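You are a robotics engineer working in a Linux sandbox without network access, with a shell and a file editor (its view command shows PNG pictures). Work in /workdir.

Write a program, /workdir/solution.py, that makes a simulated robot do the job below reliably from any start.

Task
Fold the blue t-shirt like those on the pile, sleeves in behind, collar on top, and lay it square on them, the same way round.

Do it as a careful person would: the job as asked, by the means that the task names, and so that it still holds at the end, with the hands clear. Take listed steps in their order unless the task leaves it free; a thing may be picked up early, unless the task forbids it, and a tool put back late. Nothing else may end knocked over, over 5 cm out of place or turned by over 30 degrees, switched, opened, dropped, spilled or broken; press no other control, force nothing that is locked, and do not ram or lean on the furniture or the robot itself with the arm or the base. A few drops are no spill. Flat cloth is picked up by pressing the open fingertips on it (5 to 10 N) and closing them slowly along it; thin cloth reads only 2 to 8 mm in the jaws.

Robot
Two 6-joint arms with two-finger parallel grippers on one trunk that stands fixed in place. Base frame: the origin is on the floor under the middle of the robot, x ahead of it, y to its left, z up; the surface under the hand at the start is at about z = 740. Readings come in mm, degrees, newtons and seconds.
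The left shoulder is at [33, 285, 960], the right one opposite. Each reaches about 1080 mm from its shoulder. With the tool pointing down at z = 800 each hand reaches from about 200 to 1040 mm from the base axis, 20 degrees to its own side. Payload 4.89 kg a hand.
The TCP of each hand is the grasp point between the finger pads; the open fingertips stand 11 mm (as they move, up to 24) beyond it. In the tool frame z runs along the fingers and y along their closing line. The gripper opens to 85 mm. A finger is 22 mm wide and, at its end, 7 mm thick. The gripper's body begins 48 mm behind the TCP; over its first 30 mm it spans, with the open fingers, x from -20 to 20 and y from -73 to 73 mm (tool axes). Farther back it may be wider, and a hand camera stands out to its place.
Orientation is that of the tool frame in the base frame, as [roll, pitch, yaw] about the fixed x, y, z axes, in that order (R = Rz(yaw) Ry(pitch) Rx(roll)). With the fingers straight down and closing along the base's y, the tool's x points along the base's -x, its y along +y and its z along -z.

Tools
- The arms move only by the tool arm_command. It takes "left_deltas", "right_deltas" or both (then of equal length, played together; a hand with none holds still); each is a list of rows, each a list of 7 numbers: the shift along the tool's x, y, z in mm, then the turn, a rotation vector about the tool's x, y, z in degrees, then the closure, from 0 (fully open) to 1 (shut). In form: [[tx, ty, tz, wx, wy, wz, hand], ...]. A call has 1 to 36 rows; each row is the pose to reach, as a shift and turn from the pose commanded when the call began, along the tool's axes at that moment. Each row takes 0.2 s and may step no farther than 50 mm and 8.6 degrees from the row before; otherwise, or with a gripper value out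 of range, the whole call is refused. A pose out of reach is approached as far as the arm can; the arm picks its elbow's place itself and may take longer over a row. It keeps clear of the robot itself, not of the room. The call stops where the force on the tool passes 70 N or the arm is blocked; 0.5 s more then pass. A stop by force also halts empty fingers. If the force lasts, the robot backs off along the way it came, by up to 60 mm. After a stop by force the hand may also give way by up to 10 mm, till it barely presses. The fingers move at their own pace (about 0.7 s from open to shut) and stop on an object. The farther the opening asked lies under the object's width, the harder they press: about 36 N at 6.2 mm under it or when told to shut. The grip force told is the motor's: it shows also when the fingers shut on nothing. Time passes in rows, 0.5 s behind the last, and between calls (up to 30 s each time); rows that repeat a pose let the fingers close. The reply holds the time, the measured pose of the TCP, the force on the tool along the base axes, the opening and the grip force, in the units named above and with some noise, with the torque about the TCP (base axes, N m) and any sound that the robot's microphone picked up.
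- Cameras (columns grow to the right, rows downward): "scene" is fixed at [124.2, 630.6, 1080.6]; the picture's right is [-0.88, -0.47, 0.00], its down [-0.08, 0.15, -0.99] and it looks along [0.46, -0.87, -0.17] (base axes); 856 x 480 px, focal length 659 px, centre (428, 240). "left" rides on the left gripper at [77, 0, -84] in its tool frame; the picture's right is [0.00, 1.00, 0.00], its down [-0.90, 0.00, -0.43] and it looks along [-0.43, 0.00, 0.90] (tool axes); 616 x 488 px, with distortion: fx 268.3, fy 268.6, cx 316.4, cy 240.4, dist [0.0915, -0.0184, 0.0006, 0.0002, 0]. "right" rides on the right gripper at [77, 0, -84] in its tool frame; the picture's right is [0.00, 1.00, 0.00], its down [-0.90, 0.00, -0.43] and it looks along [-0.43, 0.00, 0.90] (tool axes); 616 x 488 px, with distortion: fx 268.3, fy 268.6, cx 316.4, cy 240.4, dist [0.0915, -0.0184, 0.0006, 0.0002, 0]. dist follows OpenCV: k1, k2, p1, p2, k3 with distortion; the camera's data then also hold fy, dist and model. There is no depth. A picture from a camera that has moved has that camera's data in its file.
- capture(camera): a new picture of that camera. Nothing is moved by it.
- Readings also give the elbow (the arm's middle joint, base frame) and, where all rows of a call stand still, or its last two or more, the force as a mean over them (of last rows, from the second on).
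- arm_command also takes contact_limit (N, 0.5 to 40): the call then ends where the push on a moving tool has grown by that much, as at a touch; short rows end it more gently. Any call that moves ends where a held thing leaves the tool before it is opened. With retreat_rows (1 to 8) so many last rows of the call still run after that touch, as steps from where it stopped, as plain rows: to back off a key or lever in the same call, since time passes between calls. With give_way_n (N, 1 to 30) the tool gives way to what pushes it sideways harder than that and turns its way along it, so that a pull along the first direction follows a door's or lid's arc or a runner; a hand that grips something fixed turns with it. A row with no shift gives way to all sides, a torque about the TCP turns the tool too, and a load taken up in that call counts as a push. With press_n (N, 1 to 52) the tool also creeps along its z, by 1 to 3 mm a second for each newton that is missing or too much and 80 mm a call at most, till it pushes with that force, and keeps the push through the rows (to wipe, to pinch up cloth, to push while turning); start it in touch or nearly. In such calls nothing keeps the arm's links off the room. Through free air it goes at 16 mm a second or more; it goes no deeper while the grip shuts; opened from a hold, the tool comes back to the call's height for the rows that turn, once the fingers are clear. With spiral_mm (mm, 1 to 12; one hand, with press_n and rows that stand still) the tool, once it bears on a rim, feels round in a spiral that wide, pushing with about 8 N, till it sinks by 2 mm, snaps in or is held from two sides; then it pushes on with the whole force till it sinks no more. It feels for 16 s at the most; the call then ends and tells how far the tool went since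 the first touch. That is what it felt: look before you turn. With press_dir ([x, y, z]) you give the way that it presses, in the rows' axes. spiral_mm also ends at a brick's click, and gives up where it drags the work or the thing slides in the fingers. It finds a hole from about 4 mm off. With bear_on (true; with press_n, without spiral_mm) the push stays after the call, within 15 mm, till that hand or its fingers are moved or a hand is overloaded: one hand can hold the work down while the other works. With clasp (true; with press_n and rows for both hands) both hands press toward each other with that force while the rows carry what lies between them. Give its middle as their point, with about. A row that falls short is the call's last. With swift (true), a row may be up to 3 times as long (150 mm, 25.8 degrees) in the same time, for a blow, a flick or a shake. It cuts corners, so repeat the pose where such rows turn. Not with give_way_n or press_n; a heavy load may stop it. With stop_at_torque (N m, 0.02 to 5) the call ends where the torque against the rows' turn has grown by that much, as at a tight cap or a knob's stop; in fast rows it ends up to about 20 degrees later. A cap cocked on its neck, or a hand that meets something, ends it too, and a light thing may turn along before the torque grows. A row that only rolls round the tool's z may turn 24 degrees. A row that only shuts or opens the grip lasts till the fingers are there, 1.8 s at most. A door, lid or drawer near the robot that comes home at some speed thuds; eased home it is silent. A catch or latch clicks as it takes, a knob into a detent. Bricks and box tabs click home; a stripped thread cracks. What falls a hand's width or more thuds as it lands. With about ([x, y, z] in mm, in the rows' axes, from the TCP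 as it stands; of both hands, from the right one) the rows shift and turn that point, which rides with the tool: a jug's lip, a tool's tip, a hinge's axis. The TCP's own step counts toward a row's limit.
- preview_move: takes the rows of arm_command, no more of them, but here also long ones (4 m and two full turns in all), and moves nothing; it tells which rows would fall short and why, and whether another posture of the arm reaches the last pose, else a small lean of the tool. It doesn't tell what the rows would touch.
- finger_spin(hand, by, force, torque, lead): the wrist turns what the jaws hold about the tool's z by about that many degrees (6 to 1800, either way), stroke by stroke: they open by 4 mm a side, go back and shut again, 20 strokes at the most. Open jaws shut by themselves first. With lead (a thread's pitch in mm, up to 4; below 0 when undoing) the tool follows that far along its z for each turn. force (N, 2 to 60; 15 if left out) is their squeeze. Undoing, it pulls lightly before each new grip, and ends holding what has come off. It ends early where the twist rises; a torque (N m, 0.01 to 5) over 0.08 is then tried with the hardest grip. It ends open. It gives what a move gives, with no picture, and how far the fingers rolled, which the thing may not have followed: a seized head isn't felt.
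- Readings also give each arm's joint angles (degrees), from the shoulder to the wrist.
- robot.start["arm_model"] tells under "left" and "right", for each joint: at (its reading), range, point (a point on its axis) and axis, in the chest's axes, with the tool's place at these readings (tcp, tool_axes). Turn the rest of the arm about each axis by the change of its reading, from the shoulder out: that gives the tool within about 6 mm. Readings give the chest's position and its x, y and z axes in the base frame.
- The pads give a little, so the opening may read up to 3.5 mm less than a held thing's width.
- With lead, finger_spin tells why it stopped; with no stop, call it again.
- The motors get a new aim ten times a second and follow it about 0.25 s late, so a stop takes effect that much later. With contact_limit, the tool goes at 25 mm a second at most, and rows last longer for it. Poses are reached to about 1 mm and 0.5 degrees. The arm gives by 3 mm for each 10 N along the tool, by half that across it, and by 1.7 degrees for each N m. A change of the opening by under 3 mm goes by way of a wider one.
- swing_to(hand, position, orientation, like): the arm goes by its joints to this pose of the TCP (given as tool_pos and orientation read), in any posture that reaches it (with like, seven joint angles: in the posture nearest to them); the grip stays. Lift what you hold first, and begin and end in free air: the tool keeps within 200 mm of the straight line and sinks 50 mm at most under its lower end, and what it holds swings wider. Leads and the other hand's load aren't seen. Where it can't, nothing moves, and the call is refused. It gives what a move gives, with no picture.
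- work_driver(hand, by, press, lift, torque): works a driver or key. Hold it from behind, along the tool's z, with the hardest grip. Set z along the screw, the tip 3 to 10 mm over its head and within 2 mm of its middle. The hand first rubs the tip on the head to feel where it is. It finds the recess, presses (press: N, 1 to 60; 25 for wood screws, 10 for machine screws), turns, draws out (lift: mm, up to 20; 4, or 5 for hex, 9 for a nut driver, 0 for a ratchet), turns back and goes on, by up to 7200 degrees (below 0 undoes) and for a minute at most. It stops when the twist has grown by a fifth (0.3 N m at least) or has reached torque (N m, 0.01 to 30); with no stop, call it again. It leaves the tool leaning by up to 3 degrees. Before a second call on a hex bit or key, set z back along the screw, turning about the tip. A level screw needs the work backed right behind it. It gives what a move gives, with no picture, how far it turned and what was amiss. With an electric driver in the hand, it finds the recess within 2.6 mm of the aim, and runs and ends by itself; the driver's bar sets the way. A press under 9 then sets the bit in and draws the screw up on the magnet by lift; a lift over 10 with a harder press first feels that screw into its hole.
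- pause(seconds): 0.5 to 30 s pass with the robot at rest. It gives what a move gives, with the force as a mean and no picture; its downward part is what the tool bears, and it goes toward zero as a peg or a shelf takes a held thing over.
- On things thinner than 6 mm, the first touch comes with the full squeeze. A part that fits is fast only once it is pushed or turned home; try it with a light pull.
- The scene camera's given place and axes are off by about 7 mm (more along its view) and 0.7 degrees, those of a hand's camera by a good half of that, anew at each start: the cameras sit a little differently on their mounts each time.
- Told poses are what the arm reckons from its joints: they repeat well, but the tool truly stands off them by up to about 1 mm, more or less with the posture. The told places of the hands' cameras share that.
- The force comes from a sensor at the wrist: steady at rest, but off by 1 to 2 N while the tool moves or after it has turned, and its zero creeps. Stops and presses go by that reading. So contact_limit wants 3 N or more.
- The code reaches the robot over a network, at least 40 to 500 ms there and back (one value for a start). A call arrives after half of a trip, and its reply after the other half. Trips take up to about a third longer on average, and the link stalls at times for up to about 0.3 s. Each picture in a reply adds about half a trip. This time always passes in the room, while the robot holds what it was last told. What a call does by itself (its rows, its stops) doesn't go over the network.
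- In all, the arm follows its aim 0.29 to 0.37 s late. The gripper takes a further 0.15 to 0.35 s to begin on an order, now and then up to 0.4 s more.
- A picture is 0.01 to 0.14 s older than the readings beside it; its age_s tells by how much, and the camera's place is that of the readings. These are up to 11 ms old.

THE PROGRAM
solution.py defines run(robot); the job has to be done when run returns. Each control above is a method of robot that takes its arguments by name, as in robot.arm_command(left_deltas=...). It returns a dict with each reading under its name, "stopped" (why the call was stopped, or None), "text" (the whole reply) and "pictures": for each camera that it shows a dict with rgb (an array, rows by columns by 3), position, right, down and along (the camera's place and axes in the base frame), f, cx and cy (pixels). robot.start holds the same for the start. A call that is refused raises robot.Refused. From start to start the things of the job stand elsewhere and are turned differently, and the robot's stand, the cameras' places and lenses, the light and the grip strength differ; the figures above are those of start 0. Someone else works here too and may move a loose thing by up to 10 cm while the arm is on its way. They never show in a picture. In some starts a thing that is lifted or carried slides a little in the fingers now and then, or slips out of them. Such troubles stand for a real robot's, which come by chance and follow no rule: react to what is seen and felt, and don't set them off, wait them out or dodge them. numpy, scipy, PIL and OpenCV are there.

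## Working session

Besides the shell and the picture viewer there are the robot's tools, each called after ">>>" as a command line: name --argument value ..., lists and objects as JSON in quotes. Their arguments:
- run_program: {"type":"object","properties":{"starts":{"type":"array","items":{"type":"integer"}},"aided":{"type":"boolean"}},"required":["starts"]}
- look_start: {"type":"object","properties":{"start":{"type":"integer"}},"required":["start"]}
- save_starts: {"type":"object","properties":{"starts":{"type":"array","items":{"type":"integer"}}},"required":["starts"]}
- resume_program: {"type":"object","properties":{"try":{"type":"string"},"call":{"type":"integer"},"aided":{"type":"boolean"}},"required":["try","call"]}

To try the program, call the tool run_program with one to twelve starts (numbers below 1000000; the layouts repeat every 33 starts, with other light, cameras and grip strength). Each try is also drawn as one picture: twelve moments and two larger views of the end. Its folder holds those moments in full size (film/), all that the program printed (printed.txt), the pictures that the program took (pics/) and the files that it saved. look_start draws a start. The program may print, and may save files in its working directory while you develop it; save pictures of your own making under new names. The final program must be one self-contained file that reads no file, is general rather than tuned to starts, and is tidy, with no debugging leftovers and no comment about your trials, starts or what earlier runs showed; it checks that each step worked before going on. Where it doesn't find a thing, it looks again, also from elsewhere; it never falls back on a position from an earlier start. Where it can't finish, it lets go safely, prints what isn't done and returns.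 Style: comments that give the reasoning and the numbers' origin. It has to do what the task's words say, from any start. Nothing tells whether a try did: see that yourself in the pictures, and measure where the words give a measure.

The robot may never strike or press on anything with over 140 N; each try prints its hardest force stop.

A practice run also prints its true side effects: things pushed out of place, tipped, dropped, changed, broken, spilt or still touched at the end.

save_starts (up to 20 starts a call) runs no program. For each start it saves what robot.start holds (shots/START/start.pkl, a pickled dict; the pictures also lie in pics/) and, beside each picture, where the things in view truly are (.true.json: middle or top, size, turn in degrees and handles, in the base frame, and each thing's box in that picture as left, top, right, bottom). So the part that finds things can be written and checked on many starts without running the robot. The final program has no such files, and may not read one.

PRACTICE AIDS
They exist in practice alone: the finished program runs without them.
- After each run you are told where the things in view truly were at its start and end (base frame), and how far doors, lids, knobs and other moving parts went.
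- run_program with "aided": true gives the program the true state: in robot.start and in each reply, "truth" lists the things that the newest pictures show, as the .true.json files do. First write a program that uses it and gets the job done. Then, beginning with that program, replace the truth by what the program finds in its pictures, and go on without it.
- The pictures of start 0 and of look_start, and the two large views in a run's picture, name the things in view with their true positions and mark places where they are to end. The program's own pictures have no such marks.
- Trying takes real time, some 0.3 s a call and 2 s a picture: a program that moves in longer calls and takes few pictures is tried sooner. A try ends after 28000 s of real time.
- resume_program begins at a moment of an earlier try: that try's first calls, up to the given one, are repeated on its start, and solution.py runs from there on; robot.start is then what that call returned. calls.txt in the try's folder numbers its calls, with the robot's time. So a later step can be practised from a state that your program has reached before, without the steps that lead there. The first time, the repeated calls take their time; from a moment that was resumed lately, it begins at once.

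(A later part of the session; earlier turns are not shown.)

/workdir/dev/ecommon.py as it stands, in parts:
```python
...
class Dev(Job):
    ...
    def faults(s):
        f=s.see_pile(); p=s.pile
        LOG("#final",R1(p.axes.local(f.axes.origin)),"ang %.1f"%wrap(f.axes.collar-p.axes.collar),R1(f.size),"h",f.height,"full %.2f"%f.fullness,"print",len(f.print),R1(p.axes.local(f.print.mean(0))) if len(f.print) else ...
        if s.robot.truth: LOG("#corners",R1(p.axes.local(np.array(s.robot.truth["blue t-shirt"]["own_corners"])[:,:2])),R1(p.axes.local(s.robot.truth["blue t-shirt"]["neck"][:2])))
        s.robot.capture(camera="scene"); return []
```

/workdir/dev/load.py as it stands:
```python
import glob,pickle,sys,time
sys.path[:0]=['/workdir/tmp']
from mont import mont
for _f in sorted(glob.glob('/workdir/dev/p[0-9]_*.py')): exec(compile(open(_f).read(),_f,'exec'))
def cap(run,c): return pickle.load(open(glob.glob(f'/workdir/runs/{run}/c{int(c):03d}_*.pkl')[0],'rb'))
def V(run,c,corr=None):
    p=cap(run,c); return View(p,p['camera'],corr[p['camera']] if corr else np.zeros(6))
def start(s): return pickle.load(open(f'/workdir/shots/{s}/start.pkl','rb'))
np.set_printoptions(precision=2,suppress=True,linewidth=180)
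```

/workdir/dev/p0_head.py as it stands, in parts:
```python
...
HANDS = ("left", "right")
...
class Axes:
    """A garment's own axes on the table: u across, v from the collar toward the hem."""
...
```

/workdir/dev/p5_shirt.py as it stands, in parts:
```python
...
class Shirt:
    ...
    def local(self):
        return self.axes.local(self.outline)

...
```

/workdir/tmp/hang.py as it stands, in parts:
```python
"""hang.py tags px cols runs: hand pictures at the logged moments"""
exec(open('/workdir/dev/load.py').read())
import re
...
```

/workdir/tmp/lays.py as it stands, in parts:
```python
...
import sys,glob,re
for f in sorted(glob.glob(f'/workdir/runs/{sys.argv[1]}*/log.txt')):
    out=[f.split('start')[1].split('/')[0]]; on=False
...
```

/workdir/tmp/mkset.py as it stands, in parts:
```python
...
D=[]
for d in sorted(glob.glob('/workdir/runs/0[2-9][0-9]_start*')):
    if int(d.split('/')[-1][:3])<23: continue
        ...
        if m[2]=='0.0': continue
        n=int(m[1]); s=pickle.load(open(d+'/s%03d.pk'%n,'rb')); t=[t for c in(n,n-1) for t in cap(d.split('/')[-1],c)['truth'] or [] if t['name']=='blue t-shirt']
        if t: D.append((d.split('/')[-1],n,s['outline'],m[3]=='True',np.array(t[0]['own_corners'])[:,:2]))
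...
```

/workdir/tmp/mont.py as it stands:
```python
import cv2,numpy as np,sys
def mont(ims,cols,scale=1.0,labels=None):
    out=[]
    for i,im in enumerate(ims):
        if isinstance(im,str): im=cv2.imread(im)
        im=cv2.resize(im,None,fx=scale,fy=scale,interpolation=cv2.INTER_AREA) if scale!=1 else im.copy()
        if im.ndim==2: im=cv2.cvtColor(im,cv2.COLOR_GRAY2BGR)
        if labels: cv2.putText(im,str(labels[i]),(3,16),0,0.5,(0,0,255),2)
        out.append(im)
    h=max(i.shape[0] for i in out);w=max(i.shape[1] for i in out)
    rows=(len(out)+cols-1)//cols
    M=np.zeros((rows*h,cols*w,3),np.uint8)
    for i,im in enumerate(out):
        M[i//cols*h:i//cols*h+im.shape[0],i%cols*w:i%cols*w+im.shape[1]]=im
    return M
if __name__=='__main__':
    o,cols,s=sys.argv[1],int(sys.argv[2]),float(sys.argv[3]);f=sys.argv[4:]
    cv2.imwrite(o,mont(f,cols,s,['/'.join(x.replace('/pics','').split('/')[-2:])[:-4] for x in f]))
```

View /workdir/tmp/a.png

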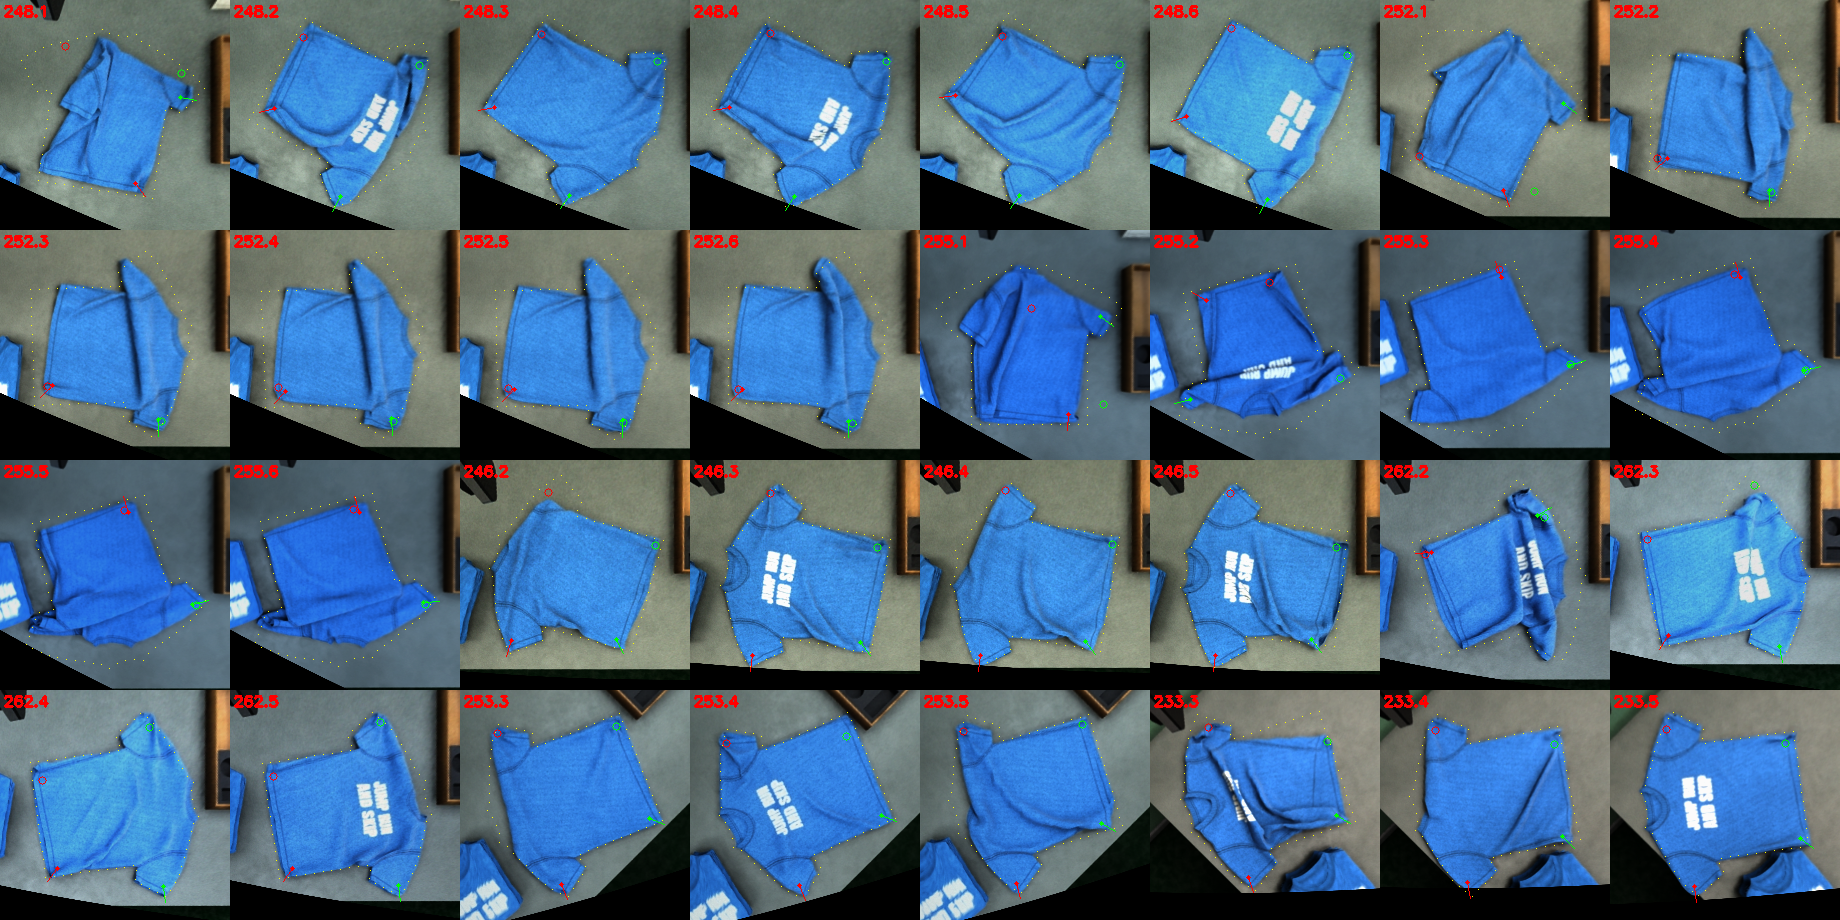

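```bash
cd /workdir/tmp; cat > laytab.py <<'E'
exec(open('/workdir/dev/load.py').read())
import re
rows=[]
for d in sorted(glob.glob('/workdir/runs/0[2-9][0-9]_start*')):
    r=d.split('/')[-1]
    if not int(sys.argv[1])<=int(r[:3])<=int(sys.argv[2]): continue
    prev=None;hold=None;k=0
    for l in open(d+'/log.txt'):
        if l.startswith('#hold'): hold=eval(l[l.index('['):]) if 'lay_by' in l else None; k+=1
        if l.startswith('#taut'): taut=int(l.split()[2])
        if l.startswith('#width'): W=eval(l[7:])
        m=re.match(r'#shirt (\d+) .*spread (\S+) misfit (\S+) flaw ([\d ]+) (\w)',l)
        if m and m[3]!='0.0':
            n=int(m[1]); s=pickle.load(open(d+'/s%03d.pk'%n,'rb')); t=[t for c in(n,n-1) for t in cap(r,c)['truth'] or [] if t['name']=='blue t-shirt']
            cur=dict(T=np.array(t[0]['own_corners'])[:,:2],A=Axes(s['origin'],s['collar']),sp=float(m[2]),fl=max(map(int,m[4].split())),up=m[5]=='T',n=n)
            if hold and prev:
                h=pickle.load(open(d+'/h%03d.pk'%prev['n'],'rb')); P=np.array([p[:2]+h['shifts'][x][:2] for p,x in zip(h['pts'][0][1],HANDS)]); E=np.array(h['pts'][1][1])[:,:2]
                e,side,o=min((np.linalg.norm(P[::o]-prev['T'][list(p)],axis=1).sum(),nm,o) for nm,p in(('B',(2,1)),('A',(3,0))) for o in(1,-1))
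                T=prev['T'][[2,1] if side=='B' else [3,0]]; dl=(prev['A'].local(P[::o])-prev['A'].local(T)); dl[:,0]*=np.sign(prev['A'].local(T)[0,0])
                rows.append((side,'U' if cur['up'] else 'D',r[1:3]+r[8:],k,int(100*prev['sp']),'flip' if cur['up']!=prev['up'] else 'keep',dl.round().astype(int).ravel().tolist(),W[::o],taut,int(100*cur['sp']),cur['fl']))
            prev=cur;hold=None
for x in sorted(rows,key=lambda x:(x[0],x[1],x[5],x[-1])):
    if np.abs(x[6]).max()<45: print(*[str(y).replace(' ','') for y in x])
E
python laytab.py 24 27
```

```text
A D 25t176 3 85 flip [-24,18,-22,-22] [2.9,2.3] 343 97 17
A D 25t188 3 89 flip [-19,14,-5,-21] [1.9,2.7] 343 95 22
A D 25t178 3 97 flip [-22,17,-9,-19] [2.4,2.4] 344 94 27
A D 25t186 3 100 flip [-21,12,-22,-19] [2.4,2.0] 344 98 31
A D 27t246 6 95 flip [-28,5,-6,-30] [2.3,2.3] 343 95 32
A D 25t191 3 87 flip [-21,13,-24,-19] [2.3,2.3] 343 95 33
A D 25t183 3 87 flip [-19,15,-22,-21] [2.5,1.5] 342 94 38
A D 27t246 4 98 flip [-27,7,-17,-23] [2.1,2.3] 343 93 44
A D 27t253 7 96 flip [-23,5,-8,-25] [2.5,2.5] 343 91 48
A D 25t197 3 99 flip [-22,17,-20,-22] [2.9,2.0] 343 94 49
A D 25t174 3 97 flip [-26,13,-12,-21] [2.8,2.8] 343 91 50
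A D 27t253 3 98 flip [-23,7,-23,-15] [2.5,2.9] 343 93 51
A D 27t253 5 97 flip [-19,4,-23,-18] [2.5,2.2] 344 89 57
A D 27t233 6 101 flip [-20,10,-22,-23] [1.9,2.4] 343 86 72
A D 26t206 7 94 keep [-23,14,-22,-21] [2.7,2.4] 343 100 11
A D 26t198 3 94 keep [-24,16,-24,-20] [2.3,2.9] 344 98 14
A D 27t242 5 89 keep [-26,5,-25,-23] [2.8,2.8] 343 96 30
A D 27t233 4 86 keep [-22,8,1,-12] [2.9,2.4] 343 94 41
A D 27t233 7 86 keep [-21,9,-15,-14] [2.4,2.4] 343 99 48
A D 27t252 6 84 keep [-18,-11,-19,-22] [3.1,2.8] 338 85 48
A D 27t252 7 85 keep [-17,-2,-17,-16] [3.1,2.5] 340 90 51
A D 26t230 3 92 keep [-23,15,-23,-19] [2.9,2.4] 342 91 52
A D 27t252 5 82 keep [-21,-7,-21,-24] [4.0,2.8] 332 84 55
A D 27t242 3 76 keep [-16,-21,-22,-22] [3.2,2.8] 324 79 57
A D 27t252 2 79 keep [-16,-13,-10,-17] [3.1,1.9] 330 77 62
A D 26t207 4 71 keep [-22,15,-21,-24] [2.9,1.9] 344 92 63
A D 27t242 2 81 keep [-2,-21,-21,-20] [2.8,2.3] 323 76 63
A D 27t252 4 81 keep [-11,-7,-20,-23] [3.1,2.8] 339 82 64
A D 27t252 3 77 keep [-14,-10,-7,-25] [3.1,2.5] 331 81 74
A D 27t263 2 84 keep [-2,-27,-13,-21] [2.0,2.0] 330 80 80
A U 26t226 3 92 flip [-25,14,4,-27] [2.7,2.4] 344 98 17
A U 27t248 4 96 flip [-24,8,-14,-25] [2.5,2.5] 343 93 36
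A U 25t170 3 96 flip [-21,14,-25,-15] [2.9,3.2] 343 93 43
A U 25t184 3 75 flip [-21,-6,-16,-21] [2.5,2.5] 343 91 45
A U 27t262 5 98 flip [-24,8,-16,-24] [2.4,2.4] 343 93 47
A U 27t241 3 94 flip [-23,10,-5,-22] [3.1,2.3] 344 92 51
A U 26t204 3 91 flip [-25,15,-27,-18] [2.6,2.6] 344 90 54
A U 27t262 7 98 flip [-25,7,-16,-23] [1.9,2.4] 344 86 54
A U 26t202 4 68 flip [-22,15,-15,-21] [2.5,2.5] 344 92 55
A U 27t255 2 81 flip [-3,-27,-19,-20] [3.1,2.9] 328 76 62
A U 27t248 6 92 flip [-21,11,-10,-20] [2.5,2.5] 344 89 63
A U 27t248 2 67 flip [-20,3,-12,-21] [3.7,2.5] 317 79 73
A U 27t262 2 78 flip [-10,-23,-13,-19] [2.9,1.6] 335 76 73
B D 26t204 4 90 flip [-21,12,-3,-10] [2.6,1.9] 343 99 13
B D 26t226 4 98 flip [-25,14,-11,-18] [2.7,2.7] 342 99 13
B D 27t241 4 92 flip [-20,1,-17,-19] [2.3,2.9] 344 101 13
B D 26t201 6 76 flip [-16,22,-22,-22] [2.8,2.8] 343 99 14
B D 27t262 4 95 flip [-24,11,-13,-21] [2.4,2.9] 344 98 16
B D 25t184 4 91 flip [-20,4,6,-1] [2.5,2.0] 343 97 22
B D 27t248 7 89 flip [-22,13,-18,-23] [2.5,3.1] 343 96 23
B D 27t262 6 93 flip [-26,8,-9,-24] [2.9,2.9] 343 98 23
B D 25t170 4 93 flip [-21,15,-19,-21] [2.9,3.2] 343 98 24
B D 26t202 5 92 flip [-17,13,-19,-24] [2.5,2.9] 343 97 24
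B D 27t248 3 79 flip [-25,7,0,-6] [2.5,2.5] 344 96 31
B D 27t248 5 93 flip [-25,9,-6,-19] [2.5,2.8] 343 92 37
B D 27t255 3 76 flip [-26,-7,14,-11] [3.1,1.9] 342 81 67
B D 25t197 4 94 keep [-23,13,-23,-20] [2.3,3.2] 343 100 10
B D 26t230 4 91 keep [-23,14,-22,-17] [2.4,2.9] 343 101 10
B D 25t191 4 95 keep [-24,12,-3,-18] [2.3,2.3] 344 100 12
B D 26t212 2 84 keep [-24,9,-18,-20] [2.9,3.6] 344 98 12
B D 27t242 6 96 keep [-19,8,-19,-21] [2.3,2.8] 344 99 12
B D 26t216 2 81 keep [-26,9,-10,-21] [2.6,2.6] 343 97 13
B D 25t186 4 98 keep [-18,17,-16,-23] [2.4,2.9] 343 100 14
B D 26t199 2 79 keep [-24,3,-17,-17] [2.2,3.0] 343 100 14
B D 27t263 3 80 keep [-16,6,-22,-17] [2.3,2.3] 342 100 14
B D 25t183 4 94 keep [-22,12,-12,-19] [2.5,2.9] 344 98 18
B D 26t205 5 75 keep [-19,25,-22,-21] [2.3,2.3] 343 99 19
B D 25t174 4 91 keep [-28,13,-9,-25] [2.8,3.7] 344 97 21
B D 26t207 5 92 keep [-27,16,-20,-18] [2.9,3.1] 343 98 21
B D 26t226 11 78 keep [-2,18,-13,-21] [2.7,2.7] 344 97 21
B D 26t206 6 70 keep [-16,26,-12,-19] [2.4,3.3] 343 94 22
B D 25t172 2 84 keep [-24,15,-8,-20] [2.7,3.2] 344 97 24
B D 27t241 2 80 keep [-17,4,-14,-13] [2.3,2.1] 343 94 24
B D 27t236 2 82 keep [-25,3,-14,-21] [3.2,3.2] 342 97 25
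B D 25t170 2 81 keep [-24,9,-21,-18] [3.6,2.9] 342 96 27
B D 26t198 2 83 keep [-17,9,-9,-16] [6.0,3.1] 334 94 27
B D 26t226 2 80 keep [-24,2,-18,-20] [2.7,4.1] 343 92 36
B D 26t230 2 85 keep [-6,15,-16,-22] [6.0,3.6] 322 92 37
B D 26t204 2 85 keep [-1,0,-11,-20] [3.2,3.2] 312 91 44
B D 27t255 4 81 keep [-14,-20,0,-17] [3.1,3.1] 344 83 49
B D 27t242 4 79 keep [-28,-9,-20,-21] [2.8,2.8] 342 89 50
B D 27t255 6 77 keep [-13,-4,2,-18] [3.6,3.6] 339 79 61
B D 27t255 7 79 keep [-14,-1,-1,-17] [3.6,3.1] 342 78 62
B D 27t233 2 88 keep [9,14,-17,-20] [3.6,2.9] 330 78 65
B D 27t233 3 78 keep [-8,8,-9,1] [4.8,1.9] 344 86 65
B D 27t255 5 83 keep [-9,-16,0,-20] [3.6,2.9] 342 77 71
B D 26t205 2 81 keep [27,7,-11,-23] [3.6,2.9] 287 73 75
B D 26t206 2 76 keep [-11,29,-21,-14] [4.5,3.3] 285 72 89
B D 25t184 2 79 keep [-11,25,-13,-20] [2.8,2.5] 303 75 92
B D 26t207 2 77 keep [9,44,-10,-19] [3.6,2.9] 273 74 108
B U 25t174 2 80 flip [-26,9,-19,-21] [2.8,3.7] 343 97 13
B U 25t186 2 85 flip [-26,9,-13,-15] [2.9,2.9] 343 100 15
B U 25t197 2 81 flip [-26,5,-14,-22] [2.9,3.2] 342 99 16
B U 27t246 3 89 flip [-23,7,-16,-25] [2.3,2.9] 343 98 16
B U 27t253 2 79 flip [-14,4,-19,-21] [2.9,3.6] 343 98 16
B U 27t253 4 93 flip [-20,5,-20,-24] [2.9,2.9] 343 97 17
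B U 25t178 2 82 flip [-26,4,-20,-13] [2.9,2.9] 343 97 23
B U 27t253 6 89 flip [-24,10,-3,-23] [2.5,2.5] 343 96 34
B U 27t246 5 93 flip [-25,9,-6,-23] [2.9,2.3] 343 95 35
B U 27t233 5 94 flip [-22,5,-4,-26] [2.9,2.9] 343 101 36
B U 27t246 7 95 flip [-27,7,-7,-28] [2.3,2.9] 342 96 37
B U 25t191 2 79 flip [8,-16,6,-14] [2.3,2.0] 334 87 44
B U 25t188 2 83 flip [-17,2,-8,-14] [2.4,2.4] 343 89 52
B U 25t183 2 85 flip [18,24,-1,11] [3.6,2.9] 310 87 66
B U 25t176 2 75 flip [-2,28,-16,-22] [2.9,3.6] 340 85 82
```

```bash
cd /workdir; ls; ls dev; wc -l dev/*.py; cat dev/mk.sh; cat dev/e20.py
```

```text
dev
pics
runs
shots
solution.py
start0
tmp
dbg.py
e20.py
ecommon.py
ed.py
fake.py
load.py
mk.sh
old
p0_head.py
p1_arm.py
p2_move.py
p3_see.py
p4_scene.py
p5_shirt.py
p6_hold.py
p7_job.py
   36 dev/dbg.py
    4 dev/e20.py
   42 dev/ecommon.py
    4 dev/ed.py
   32 dev/fake.py
    9 dev/load.py
   80 dev/p0_head.py
   65 dev/p1_arm.py
  230 dev/p2_move.py
  140 dev/p3_see.py
   90 dev/p4_scene.py
   87 dev/p5_shirt.py
  218 dev/p6_hold.py
  379 dev/p7_job.py
 1416 total
cd /workdir/dev; cat p[0-9]_*.py dbg.py ecommon.py $1 > ../solution.py
def run(robot):
    r=Spy(robot); key=int(abs(r.start["pictures"]["scene"]["position"][0])*10)
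    V.update(bulge=(0,12)[key%2],lays=7,attempts=1); LOG("#V",V["bulge"])
    Dev(r).work()
```

```bash
cd /workdir/dev; cat p0_head.py p1_arm.py p2_move.py
```

```text
from collections import namedtuple
from itertools import combinations, product
from operator import itemgetter

import numpy as np
import cv2
from scipy import ndimage
from scipy.optimize import least_squares
from scipy.spatial import cKDTree
from scipy.spatial.transform import Rotation

HANDS = ("left", "right")
UP = np.array([0.0, 0.0, 1.0])
TABLE = 740.0       # height of the table, from the robot's description
TIP = 24.0          # shut fingertips stand this far beyond the TCP
FULL_OPEN = 85.0
CAMERA = np.array([77.0, 0.0, -84.0])       # a hand's camera, in tool axes from the TCP


def unit(v):
    v = np.asarray(v, float)
    return v / np.maximum(np.linalg.norm(v, axis=-1, keepdims=True), 1e-9)


def heading(degrees):
    return np.stack([np.cos(np.radians(degrees)), np.sin(np.radians(degrees))], -1)


def bearing(v):
    return float(np.degrees(np.arctan2(v[1], v[0])))


def cross(a, b):
    return a[..., 0] * b[..., 1] - a[..., 1] * b[..., 0]


def wrap(degrees, period=360.0):
    return (degrees + period / 2) % period - period / 2


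def at(xy, height):
    """The point so high over the table."""
    return np.array([xy[0], xy[1], TABLE + height])


def mirrored(u, v):
    return np.array([[u, v], [-u, v]], float)


class Axes:
    """A garment's own axes on the table: u across, v from the collar toward the hem."""

    def __init__(self, origin, collar):
        self.origin, self.collar = np.asarray(origin, float), collar
        self.u, self.v = heading(collar + 90), -heading(collar)

    def world(self, uv):
        uv = np.asarray(uv, float)
        return self.origin + uv[..., :1] * self.u + uv[..., 1:] * self.v

    def local(self, xy):
        return (np.asarray(xy, float) - self.origin) @ np.array([self.u, self.v]).T


class Setback(Exception):
    """A step did not work; the hands let go and the job is taken up afresh."""


def tool_frames(yaw, pitch=0.0, roll=0.0):
    """Tool pointing down, its camera side facing away from `yaw`, closing across `yaw`.
    Pitch swings the fingers toward `yaw` and keeps both tips level; roll swings them sideways."""
    angles = np.stack(np.broadcast_arrays(yaw, -np.asarray(pitch), roll), -1).astype(float)
    return Rotation.from_euler("ZYX", angles, degrees=True).as_matrix() @ np.diag([-1.0, 1.0, -1.0])


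def tip_shortfall(opening):
    """Open fingertips end short of shut ones, by 13 mm at full opening: they swing on links."""
    return 13.0 * (max(opening - 10.0, 0.0) / (FULL_OPEN - 10.0)) ** 2


class Arm:
    """Closed-form posture of one arm (elbow up, wrist ahead, as it starts) and balls that cover it."""

    # Balls on the hand, (x, y, z, radius) in tool axes from the TCP: fingers, their links, body,
    # wrist housing, camera, and a boss on the back that stands 52 mm off the axis.
    HAND = np.array([[0, 14, 2, 16], [0, -14, 2, 16], [0, 32, -42, 25], [0, -32, -42, 25],
                     [0, 0, -90, 42], [0, 0, -140, 42], [0, 0, -190, 42], [0, 0, -235, 45],
                     [0, 0, -270, 45], [80, 0, -92, 27], [-33, 14, -88, 24], [-33, -14, -88, 24]], float)
    RADII = np.r_[HAND[:, 3], [45] * 5, [48] * 4, [65] * 4]

    def __init__(self, model):
        point = np.array(model["point"], float) + model["chest"]
        axis = np.array(model["axis"], float)
        self.base = point[0]
        self.side = -np.sign(axis[0][2])                       # +1 left, -1 right
        in_plane = lambda v: np.linalg.norm(v - (v @ axis[1]) * axis[1])
        self.upper = in_plane(point[3] - point[1])
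        self.fore = in_plane(point[4] - point[3])
        self.offset = abs((point[5] - point[0]) @ axis[1])
        self.knuckle = abs((point[6] - point[5]) @ axis[5])
        self.hand = abs((np.array(model["tcp"]) + model["chest"] - point[5]) @ axis[6])

    def posture(self, tip, frames):
        """For fingertips at `tip` and each tool frame: reach to spare (mm), last joint (degrees),
        how squarely the wrist is bent (0 = singular) and the balls' centres."""
        x, z = frames[..., 0], frames[..., 2]
        tcp = tip - TIP * z
        wrist = tcp - self.hand * z
        d = wrist - self.base
        radius = np.maximum(np.hypot(d[:, 0], d[:, 1]), self.offset + 1)
        swing = np.arctan2(d[:, 1], d[:, 0]) + self.side * np.arcsin(self.offset / radius)
        ahead = np.stack([np.cos(swing), np.sin(swing), 0 * swing], -1)
        across = np.cross(UP, ahead)
        out = self.side * across
        knuckle = np.cross(z, across)
        bend = np.linalg.norm(knuckle, axis=-1)
        knuckle = unit(knuckle)
        inner = wrist - self.knuckle * knuckle
        end = inner + self.offset * out
        span = np.linalg.norm(end - self.base, axis=-1)
        line = (end - self.base) / span[:, None]
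        along = np.minimum((span ** 2 + self.upper ** 2 - self.fore ** 2) / (2 * span), self.upper)
        elbow = (self.base + along[:, None] * line
                 + np.sqrt(self.upper ** 2 - along ** 2)[:, None] * np.cross(line, across))
        spin = np.degrees(np.arctan2(np.sum(np.cross(knuckle, x) * z, -1), -np.sum(knuckle * x, -1)))
        links = [inner + 30 * knuckle, inner - 25 * knuckle, end - 70 * out, end - 20 * out, end + 20 * out]
        links += [end + k * (elbow - end) for k in (0.2, 0.4, 0.6, 0.8)]
        links += [elbow] + [elbow + k * (self.base - elbow) - self.offset * out for k in (0, 0.25, 0.5)]
        balls = np.concatenate([tcp[:, None] + self.HAND[:, :3] @ frames.transpose(0, 2, 1),
                                np.stack(links, 1)], 1)
        spare = np.minimum(self.upper + self.fore - span, np.minimum(span - 150, radius - self.offset - 60))
        return spare, self.side * spin, bend, balls


def gaps_between(balls_a, balls_b):
    """Least clearance between two arms for every pair of their postures."""
    a, b = balls_a.astype("f4"), balls_b.astype("f4")
    centre = a[:, 0].mean(0)
    a, b = (a - centre).reshape(-1, 3), (b - centre).reshape(-1, 3)
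    d = np.sqrt(np.maximum((a * a).sum(1)[:, None] + (b * b).sum(1) - 2 * a @ b.T, 0))
    radii = Arm.RADII.astype("f4")
    d = (d.reshape(len(balls_a), len(radii), -1) - radii[:, None]).min(1)
    return (d.reshape(len(balls_a), len(balls_b), -1) - radii).min(2)


class Stop:
    """A waypoint: for each hand a pose [x, y, z, yaw, lean x, lean y] of its fingertips. The lean is
    a wish; `kind` says how far the planner may depart from it. `speed` (mm/s) is for the way there."""

    # (pitch, roll) choices, and the cost of being 30 degrees off the wish. A pinch needs both
    # fingertips on the table, so it allows no roll; hanging cloth hardly cares how the hand leans.
    ANY = np.array([(p, r) for p in range(-84, 85, 12) for r in range(-84, 85, 12) if np.hypot(p, r) < 88], float)
    LEANS = {"pinch": (np.array([(p, 0) for p in range(-60, 61, 4)], float), 2.0),
             "low": (ANY, 1.0), "free": (ANY, 0.15)}

    def __init__(self, poses, kind="free", speed=230.0, name=None):
        self.poses, self.kind, self.speed, self.name = poses, kind, speed, name
        self.slides = {}        # how the hands shift as they pinch here, one after the other

    def leans(self, pose):
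        """The leans to choose from, and what each costs."""
        if self.kind not in self.LEANS:
            return pose[None, 4:], np.zeros(1)
        choices, weight = self.LEANS[self.kind]
        axes = heading(pose[3] + np.array([0, 90]))
        leans = (choices + [0, (self.kind == "pinch") * axes[1] @ pose[4:]]) @ axes
        return leans, weight * ((leans - pose[4:]) ** 2).sum(1) / 900


def leaned(yaw, lean):
    """Tool frame for a yaw and a lean: the horizontal vector (degrees) that the fingers swing along."""
    lean = np.asarray(lean, float)
    tilt = np.stack([lean[..., 1], -lean[..., 0], 0 * lean[..., 0]], -1)
    return Rotation.from_rotvec(tilt, degrees=True).as_matrix() @ tool_frames(yaw)


class Body:
    """Plans and plays the moves of both arms."""

    IMPOSSIBLE = 1000.0

    def __init__(self, robot):
        self.robot = robot
        self.now = robot.start
        chest = np.array(robot.start["chest position"], float)
        self.arms = {h: Arm(dict(robot.start["arm_model"][h], chest=chest)) for h in HANDS}
        self.opening = {h: FULL_OPEN for h in HANDS}
        self.ground = lambda xy: np.full(xy.shape[:-1], TABLE)

    def frame(self, hand):
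        return Rotation.from_euler("xyz", self.now[hand + "_orientation"], degrees=True).as_matrix()

    def tip(self, hand):
        return np.array(self.now[hand + "_tool_pos"]) + TIP * self.frame(hand)[:, 2]

    def unwound(self, hand, tip, yaw):
        """The same yaw, counted so that going straight to it never passes the last joint's stop."""
        arm = self.arms[hand]
        ahead = bearing(tip - arm.base) + 12 * arm.side
        return ahead + wrap(yaw - ahead)

    def pose(self, hand):
        frame, tip = self.frame(hand), self.tip(hand)
        lean = unit(frame[:2, 2]) * np.degrees(np.arccos(np.clip(-frame[2, 2], -1, 1)))
        upright = leaned(0, lean).T @ frame
        yaw = np.degrees(np.arctan2(upright[0, 1], upright[0, 0]))
        joints = self.now[hand + "_joint angles"]
        rough = self.arms[hand].side * (joints[-1] - joints[0])
        return np.r_[tip, rough + wrap(yaw - rough), lean]

    def choices(self, hand, stop, pose, caution=0.0):
        """Cost and covering balls for the best leans of one hand at one waypoint. Plans for cloth that
        is yet to be laid take `caution`: it may come to lie 25 mm off."""
        arm, (leans, cost) = self.arms[hand], stop.leans(pose)
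        frames = leaned(pose[3], leans)
        spare, spin, bend, balls = arm.posture(pose[:3], frames)
        if hand in stop.slides:
            spare = np.minimum(spare, arm.posture(pose[:3] + stop.slides[hand], frames)[0])
        rough = arm.side * (pose[3] - bearing(pose[:3] - arm.base)) - 12
        spin = rough + wrap(spin - rough)
        upper = balls[:, 2:-4]
        room = (upper[..., 2] - Arm.RADII[2:-4] - self.ground(upper[..., :2])).min(1)
        post = (np.hypot(balls[..., 0] - arm.base[0], balls[..., 1]) - Arm.RADII - 50).min(1)
        lack = np.maximum.reduce([6 - spare, abs(spin) - 170 + 8 * caution, 100 * (0.3 - bend), 3 - room, -post])
        cost = (cost + (1 + 6 * caution) * (np.maximum(35 - spare, 0) / 20) ** 2 + (np.maximum(20 - room, 0) / 15) ** 2
                + np.where(lack > 0, self.IMPOSSIBLE + 20 * lack, 0))
        keep = np.argsort(cost)[:32]
        return cost[keep], leans[keep], balls[keep]

    def plan(self, stops, from_here=True):
        """Choose for each hand which way round its jaws stand, and its lean at every waypoint, so
        that all is in reach and clear (dynamic programming). Gives (cost, [(stop, poses)])."""
        hands, first = list(stops[0].poses), int(from_here)
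        stops = [Stop({h: self.pose(h) for h in hands}, "start")] * first + list(stops)
        marks, steps = [0.0], [stops[0]]
        for i, (before, stop) in enumerate(zip(stops, stops[1:])):
            way = max(np.linalg.norm(stop.poses[h][:3] - before.poses[h][:3]) for h in hands)
            # The first leg is cut finer: there the wrists turn far and the hands pass each other.
            parts = int(way // 70) + 4 if before.kind == "start" else int(way // 110) + 1
            marks += [i + k / parts for k in range(1, parts + 1)]
            steps += [Stop(None, "free", stop.speed)] * (parts - 1) + [stop]
        options = {h: [] for h in hands}
        for h in hands:
            for flip in (0,) if stops[-1].kind == "fixed" else (0, 180):
                poses = np.array([stop.poses[h] for stop in stops])
                poses[first:, 3] += self.unwound(h, poses[first, :3], poses[first, 3] + flip) - poses[first, 3]
                track = np.column_stack([np.interp(marks, range(len(stops)), column) for column in poses.T])
                options[h].append((track, [self.choices(h, step, pose, 1 - first) for step, pose in zip(steps, track)]))
        best = (np.inf, None)
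        bound = lambda pair: sum(c[0][0] for _, table in pair for c in table[first:])
        for pair in sorted(product(*options.values()), key=bound):
            if bound(pair) >= best[0]:
                break
            cost, leans = self.cheapest_leans(steps, [table for _, table in pair], 1 - first)
            cost += sum(np.abs(np.diff(track[:, 3])).sum() for track, _ in pair) / 300
            tracks = {h: np.column_stack([pair[k][0][:, :4], np.array(leans)[:, k]]) for k, h in enumerate(hands)}
            cost += self.IMPOSSIBLE * self.brushing(tracks)
            if cost < best[0]:
                best = (cost, [(step, {h: tracks[h][i] for h in hands}) for i, step in enumerate(steps)][first:])
        return best

    def brushing(self, tracks):
        """Whether the arms would touch between waypoints that are clear themselves."""
        balls = []
        for hand, track in tracks.items():
            poses = np.concatenate([track[:-1] + part * np.diff(track, axis=0) for part in (0.33, 0.67)])
            balls.append(self.arms[hand].posture(poses[:, :3], leaned(poses[:, 3], poses[:, 4:]))[3])
        return gaps_between(*balls).diagonal().min() < 2

    def cheapest_leans(self, steps, tables, caution):
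        total, back, previous = 0.0, [], None
        for i, step in enumerate(steps):
            first = tables[0][i]
            second = tables[1][i] if len(tables) == 2 else (np.zeros(1), np.zeros((1, 2)), None)
            cost = first[0][:, None] + second[0]
            if second[2] is not None:
                slides = np.cumsum([np.zeros(3)] + [s * slide for s, slide in zip((1, -1), step.slides.values())], 0)
                gap = np.min([gaps_between(first[2] + slide, second[2]) for slide in slides], 0) - 6 * caution
                cost = (cost + (np.maximum(35 - gap, 0) / 20) ** 2 + (np.clip(16 - gap, 0, 20) / 3) ** 2
                        + self.IMPOSSIBLE * (gap < 8))
            if step.kind == "start":
                cost = 0 * cost
            if previous is not None:
                change = [((old[:, None] - new[1]) ** 2).sum(2) / 1200 for old, new in zip(previous, (first, second))]
                half = total[:, None, :] + change[0][:, :, None]
                whole = half.min(0)[:, :, None] + change[1]
                back.append((half.argmin(0), whole.argmin(1)))
                total = whole.min(1)
            total = total + cost
            previous = (first[1], second[1])
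        picks = [np.unravel_index(total.argmin(), total.shape)]
        for from_first, from_second in back[::-1]:
            b = from_second[picks[0]]
            picks.insert(0, (from_first[picks[0][0], b], b))
        return total.min(), [[table[i][1][pick[k]] for k, table in enumerate(tables)] for i, pick in enumerate(picks)]

    def command(self, tracks, **options):
        """One call: for each hand a list of poses, at the opening last set for it."""
        rows = {}
        for hand, poses in tracks.items():
            origin, axes = np.array(self.now[hand + "_tool_pos"]), self.frame(hand)
            rows[hand + "_deltas"] = []
            for pose in poses:
                frame = leaned(pose[3], pose[4:])
                shift = axes.T @ (pose[:3] - TIP * frame[:, 2] - origin)
                turn = Rotation.from_matrix(axes.T @ frame).as_rotvec(degrees=True)
                rows[hand + "_deltas"].append([*map(float, shift), *map(float, turn), self.closure(hand)])
        self.now = self.robot.arm_command(**rows, **options)

    def closure(self, hand):
        return float(np.clip(1 - self.opening[hand] / FULL_OPEN, 0, 1))

    def play(self, route, until=None, **options):
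        """Follow a planned route up to the waypoint of that name, and take that part off it."""
        part = []
        while route and not (part and until and part[-1][0].name == until):
            part.append(route.pop(0))
        hands = list(part[0][1])
        knots = {h: np.array([self.pose(h)] + [poses[h] for _, poses in part]) for h in hands}
        # Rows last 0.2 s and may step 50 mm and 8.6 degrees.
        spans = np.full(len(part), 0.05)
        for h in hands:
            d = np.diff(knots[h], axis=0)
            spans = np.maximum.reduce([spans, np.linalg.norm(d[:, :3], axis=1) / [0.2 * s.speed for s, _ in part],
                                       (abs(d[:, 3]) + np.linalg.norm(d[:, 4:], axis=1)) / 8.3])
        clock = np.r_[0, np.cumsum(spans)]
        # Shorter first and last rows keep hanging cloth from swinging.
        count = int(np.ceil(clock[-1] + 1.0))
        pace = np.ones(count)
        pace[[0, -1]] = 0.5
        times = np.cumsum(pace) * clock[-1] / pace.sum()
        tracks = {h: np.column_stack([np.interp(times, clock, column) for column in knots[h].T]) for h in hands}
        begin = 0
        while begin < count:
            end = min(begin + 36, count)
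            for h in hands:       # a rotation vector cannot tell half a turn or more
                far = np.flatnonzero(np.abs(tracks[h][begin:end, 3:] - tracks[h][begin, 3:]).sum(1) > 165)
                end = begin + far[0] if len(far) else end
            self.command({h: tracks[h][begin:end] for h in hands}, **options)
            # A row that is a little out of reach ends the call; the rest is still good.
            off = np.max([np.linalg.norm((tracks[h][begin:end] - self.pose(h)) * [1, 1, 1, 0, 1, 1], axis=1)
                          + abs(wrap(tracks[h][begin:end, 3] - self.pose(h)[3])) for h in hands], 0)
            if self.now["stopped"] or off.min() > 20:
                return False
            begin = end if off[-1] < 10 else begin + off.argmin() + 1
        return True

    def grip(self, openings, rows=1, shifts=None, **options):
        """Move the fingers in so many equal steps, while the hands make the given shifts (base axes)."""
        deltas = {}
        for hand, opening in openings.items():
            before = np.r_[np.zeros(6), self.closure(hand)]
            self.opening[hand] = opening
            shift = self.frame(hand).T @ shifts[hand] if shifts else np.zeros(3)
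            deltas[hand + "_deltas"] = np.linspace(before, np.r_[shift, 0, 0, 0, self.closure(hand)], rows + 1)[1:].tolist()
        self.now = self.robot.arm_command(**deltas, **options)

    def viewpoint(self, hand, target, distance, yaw, aside):
        """Pose that has `target` in the middle of the finger-free part of the picture, from as
        nearly above `target + aside` as the arm reaches."""
        arm = self.arms[hand]
        home = unit(arm.base[:2] - target[:2])
        best = (np.inf, None)
        for slant in range(-24, 60, 4):
            ray = unit(np.r_[-aside / distance - np.tan(np.radians(slant)) * home, -1])
            # That middle lies 10 degrees off the fingers' direction.
            lean = unit(ray[:2]) * np.degrees(np.arccos(-ray[2])) - 10 * heading(yaw)
            tip = target - distance * ray - leaned(yaw, lean) @ (CAMERA - [0, 0, TIP])
            pose = np.r_[tip, self.unwound(hand, tip, yaw), lean]
            cost = self.choices(hand, Stop(None, "fixed"), pose)[0][0] + abs(slant) / 8
            if cost < best[0]:
                best = (cost, pose)
        return best[1]
```

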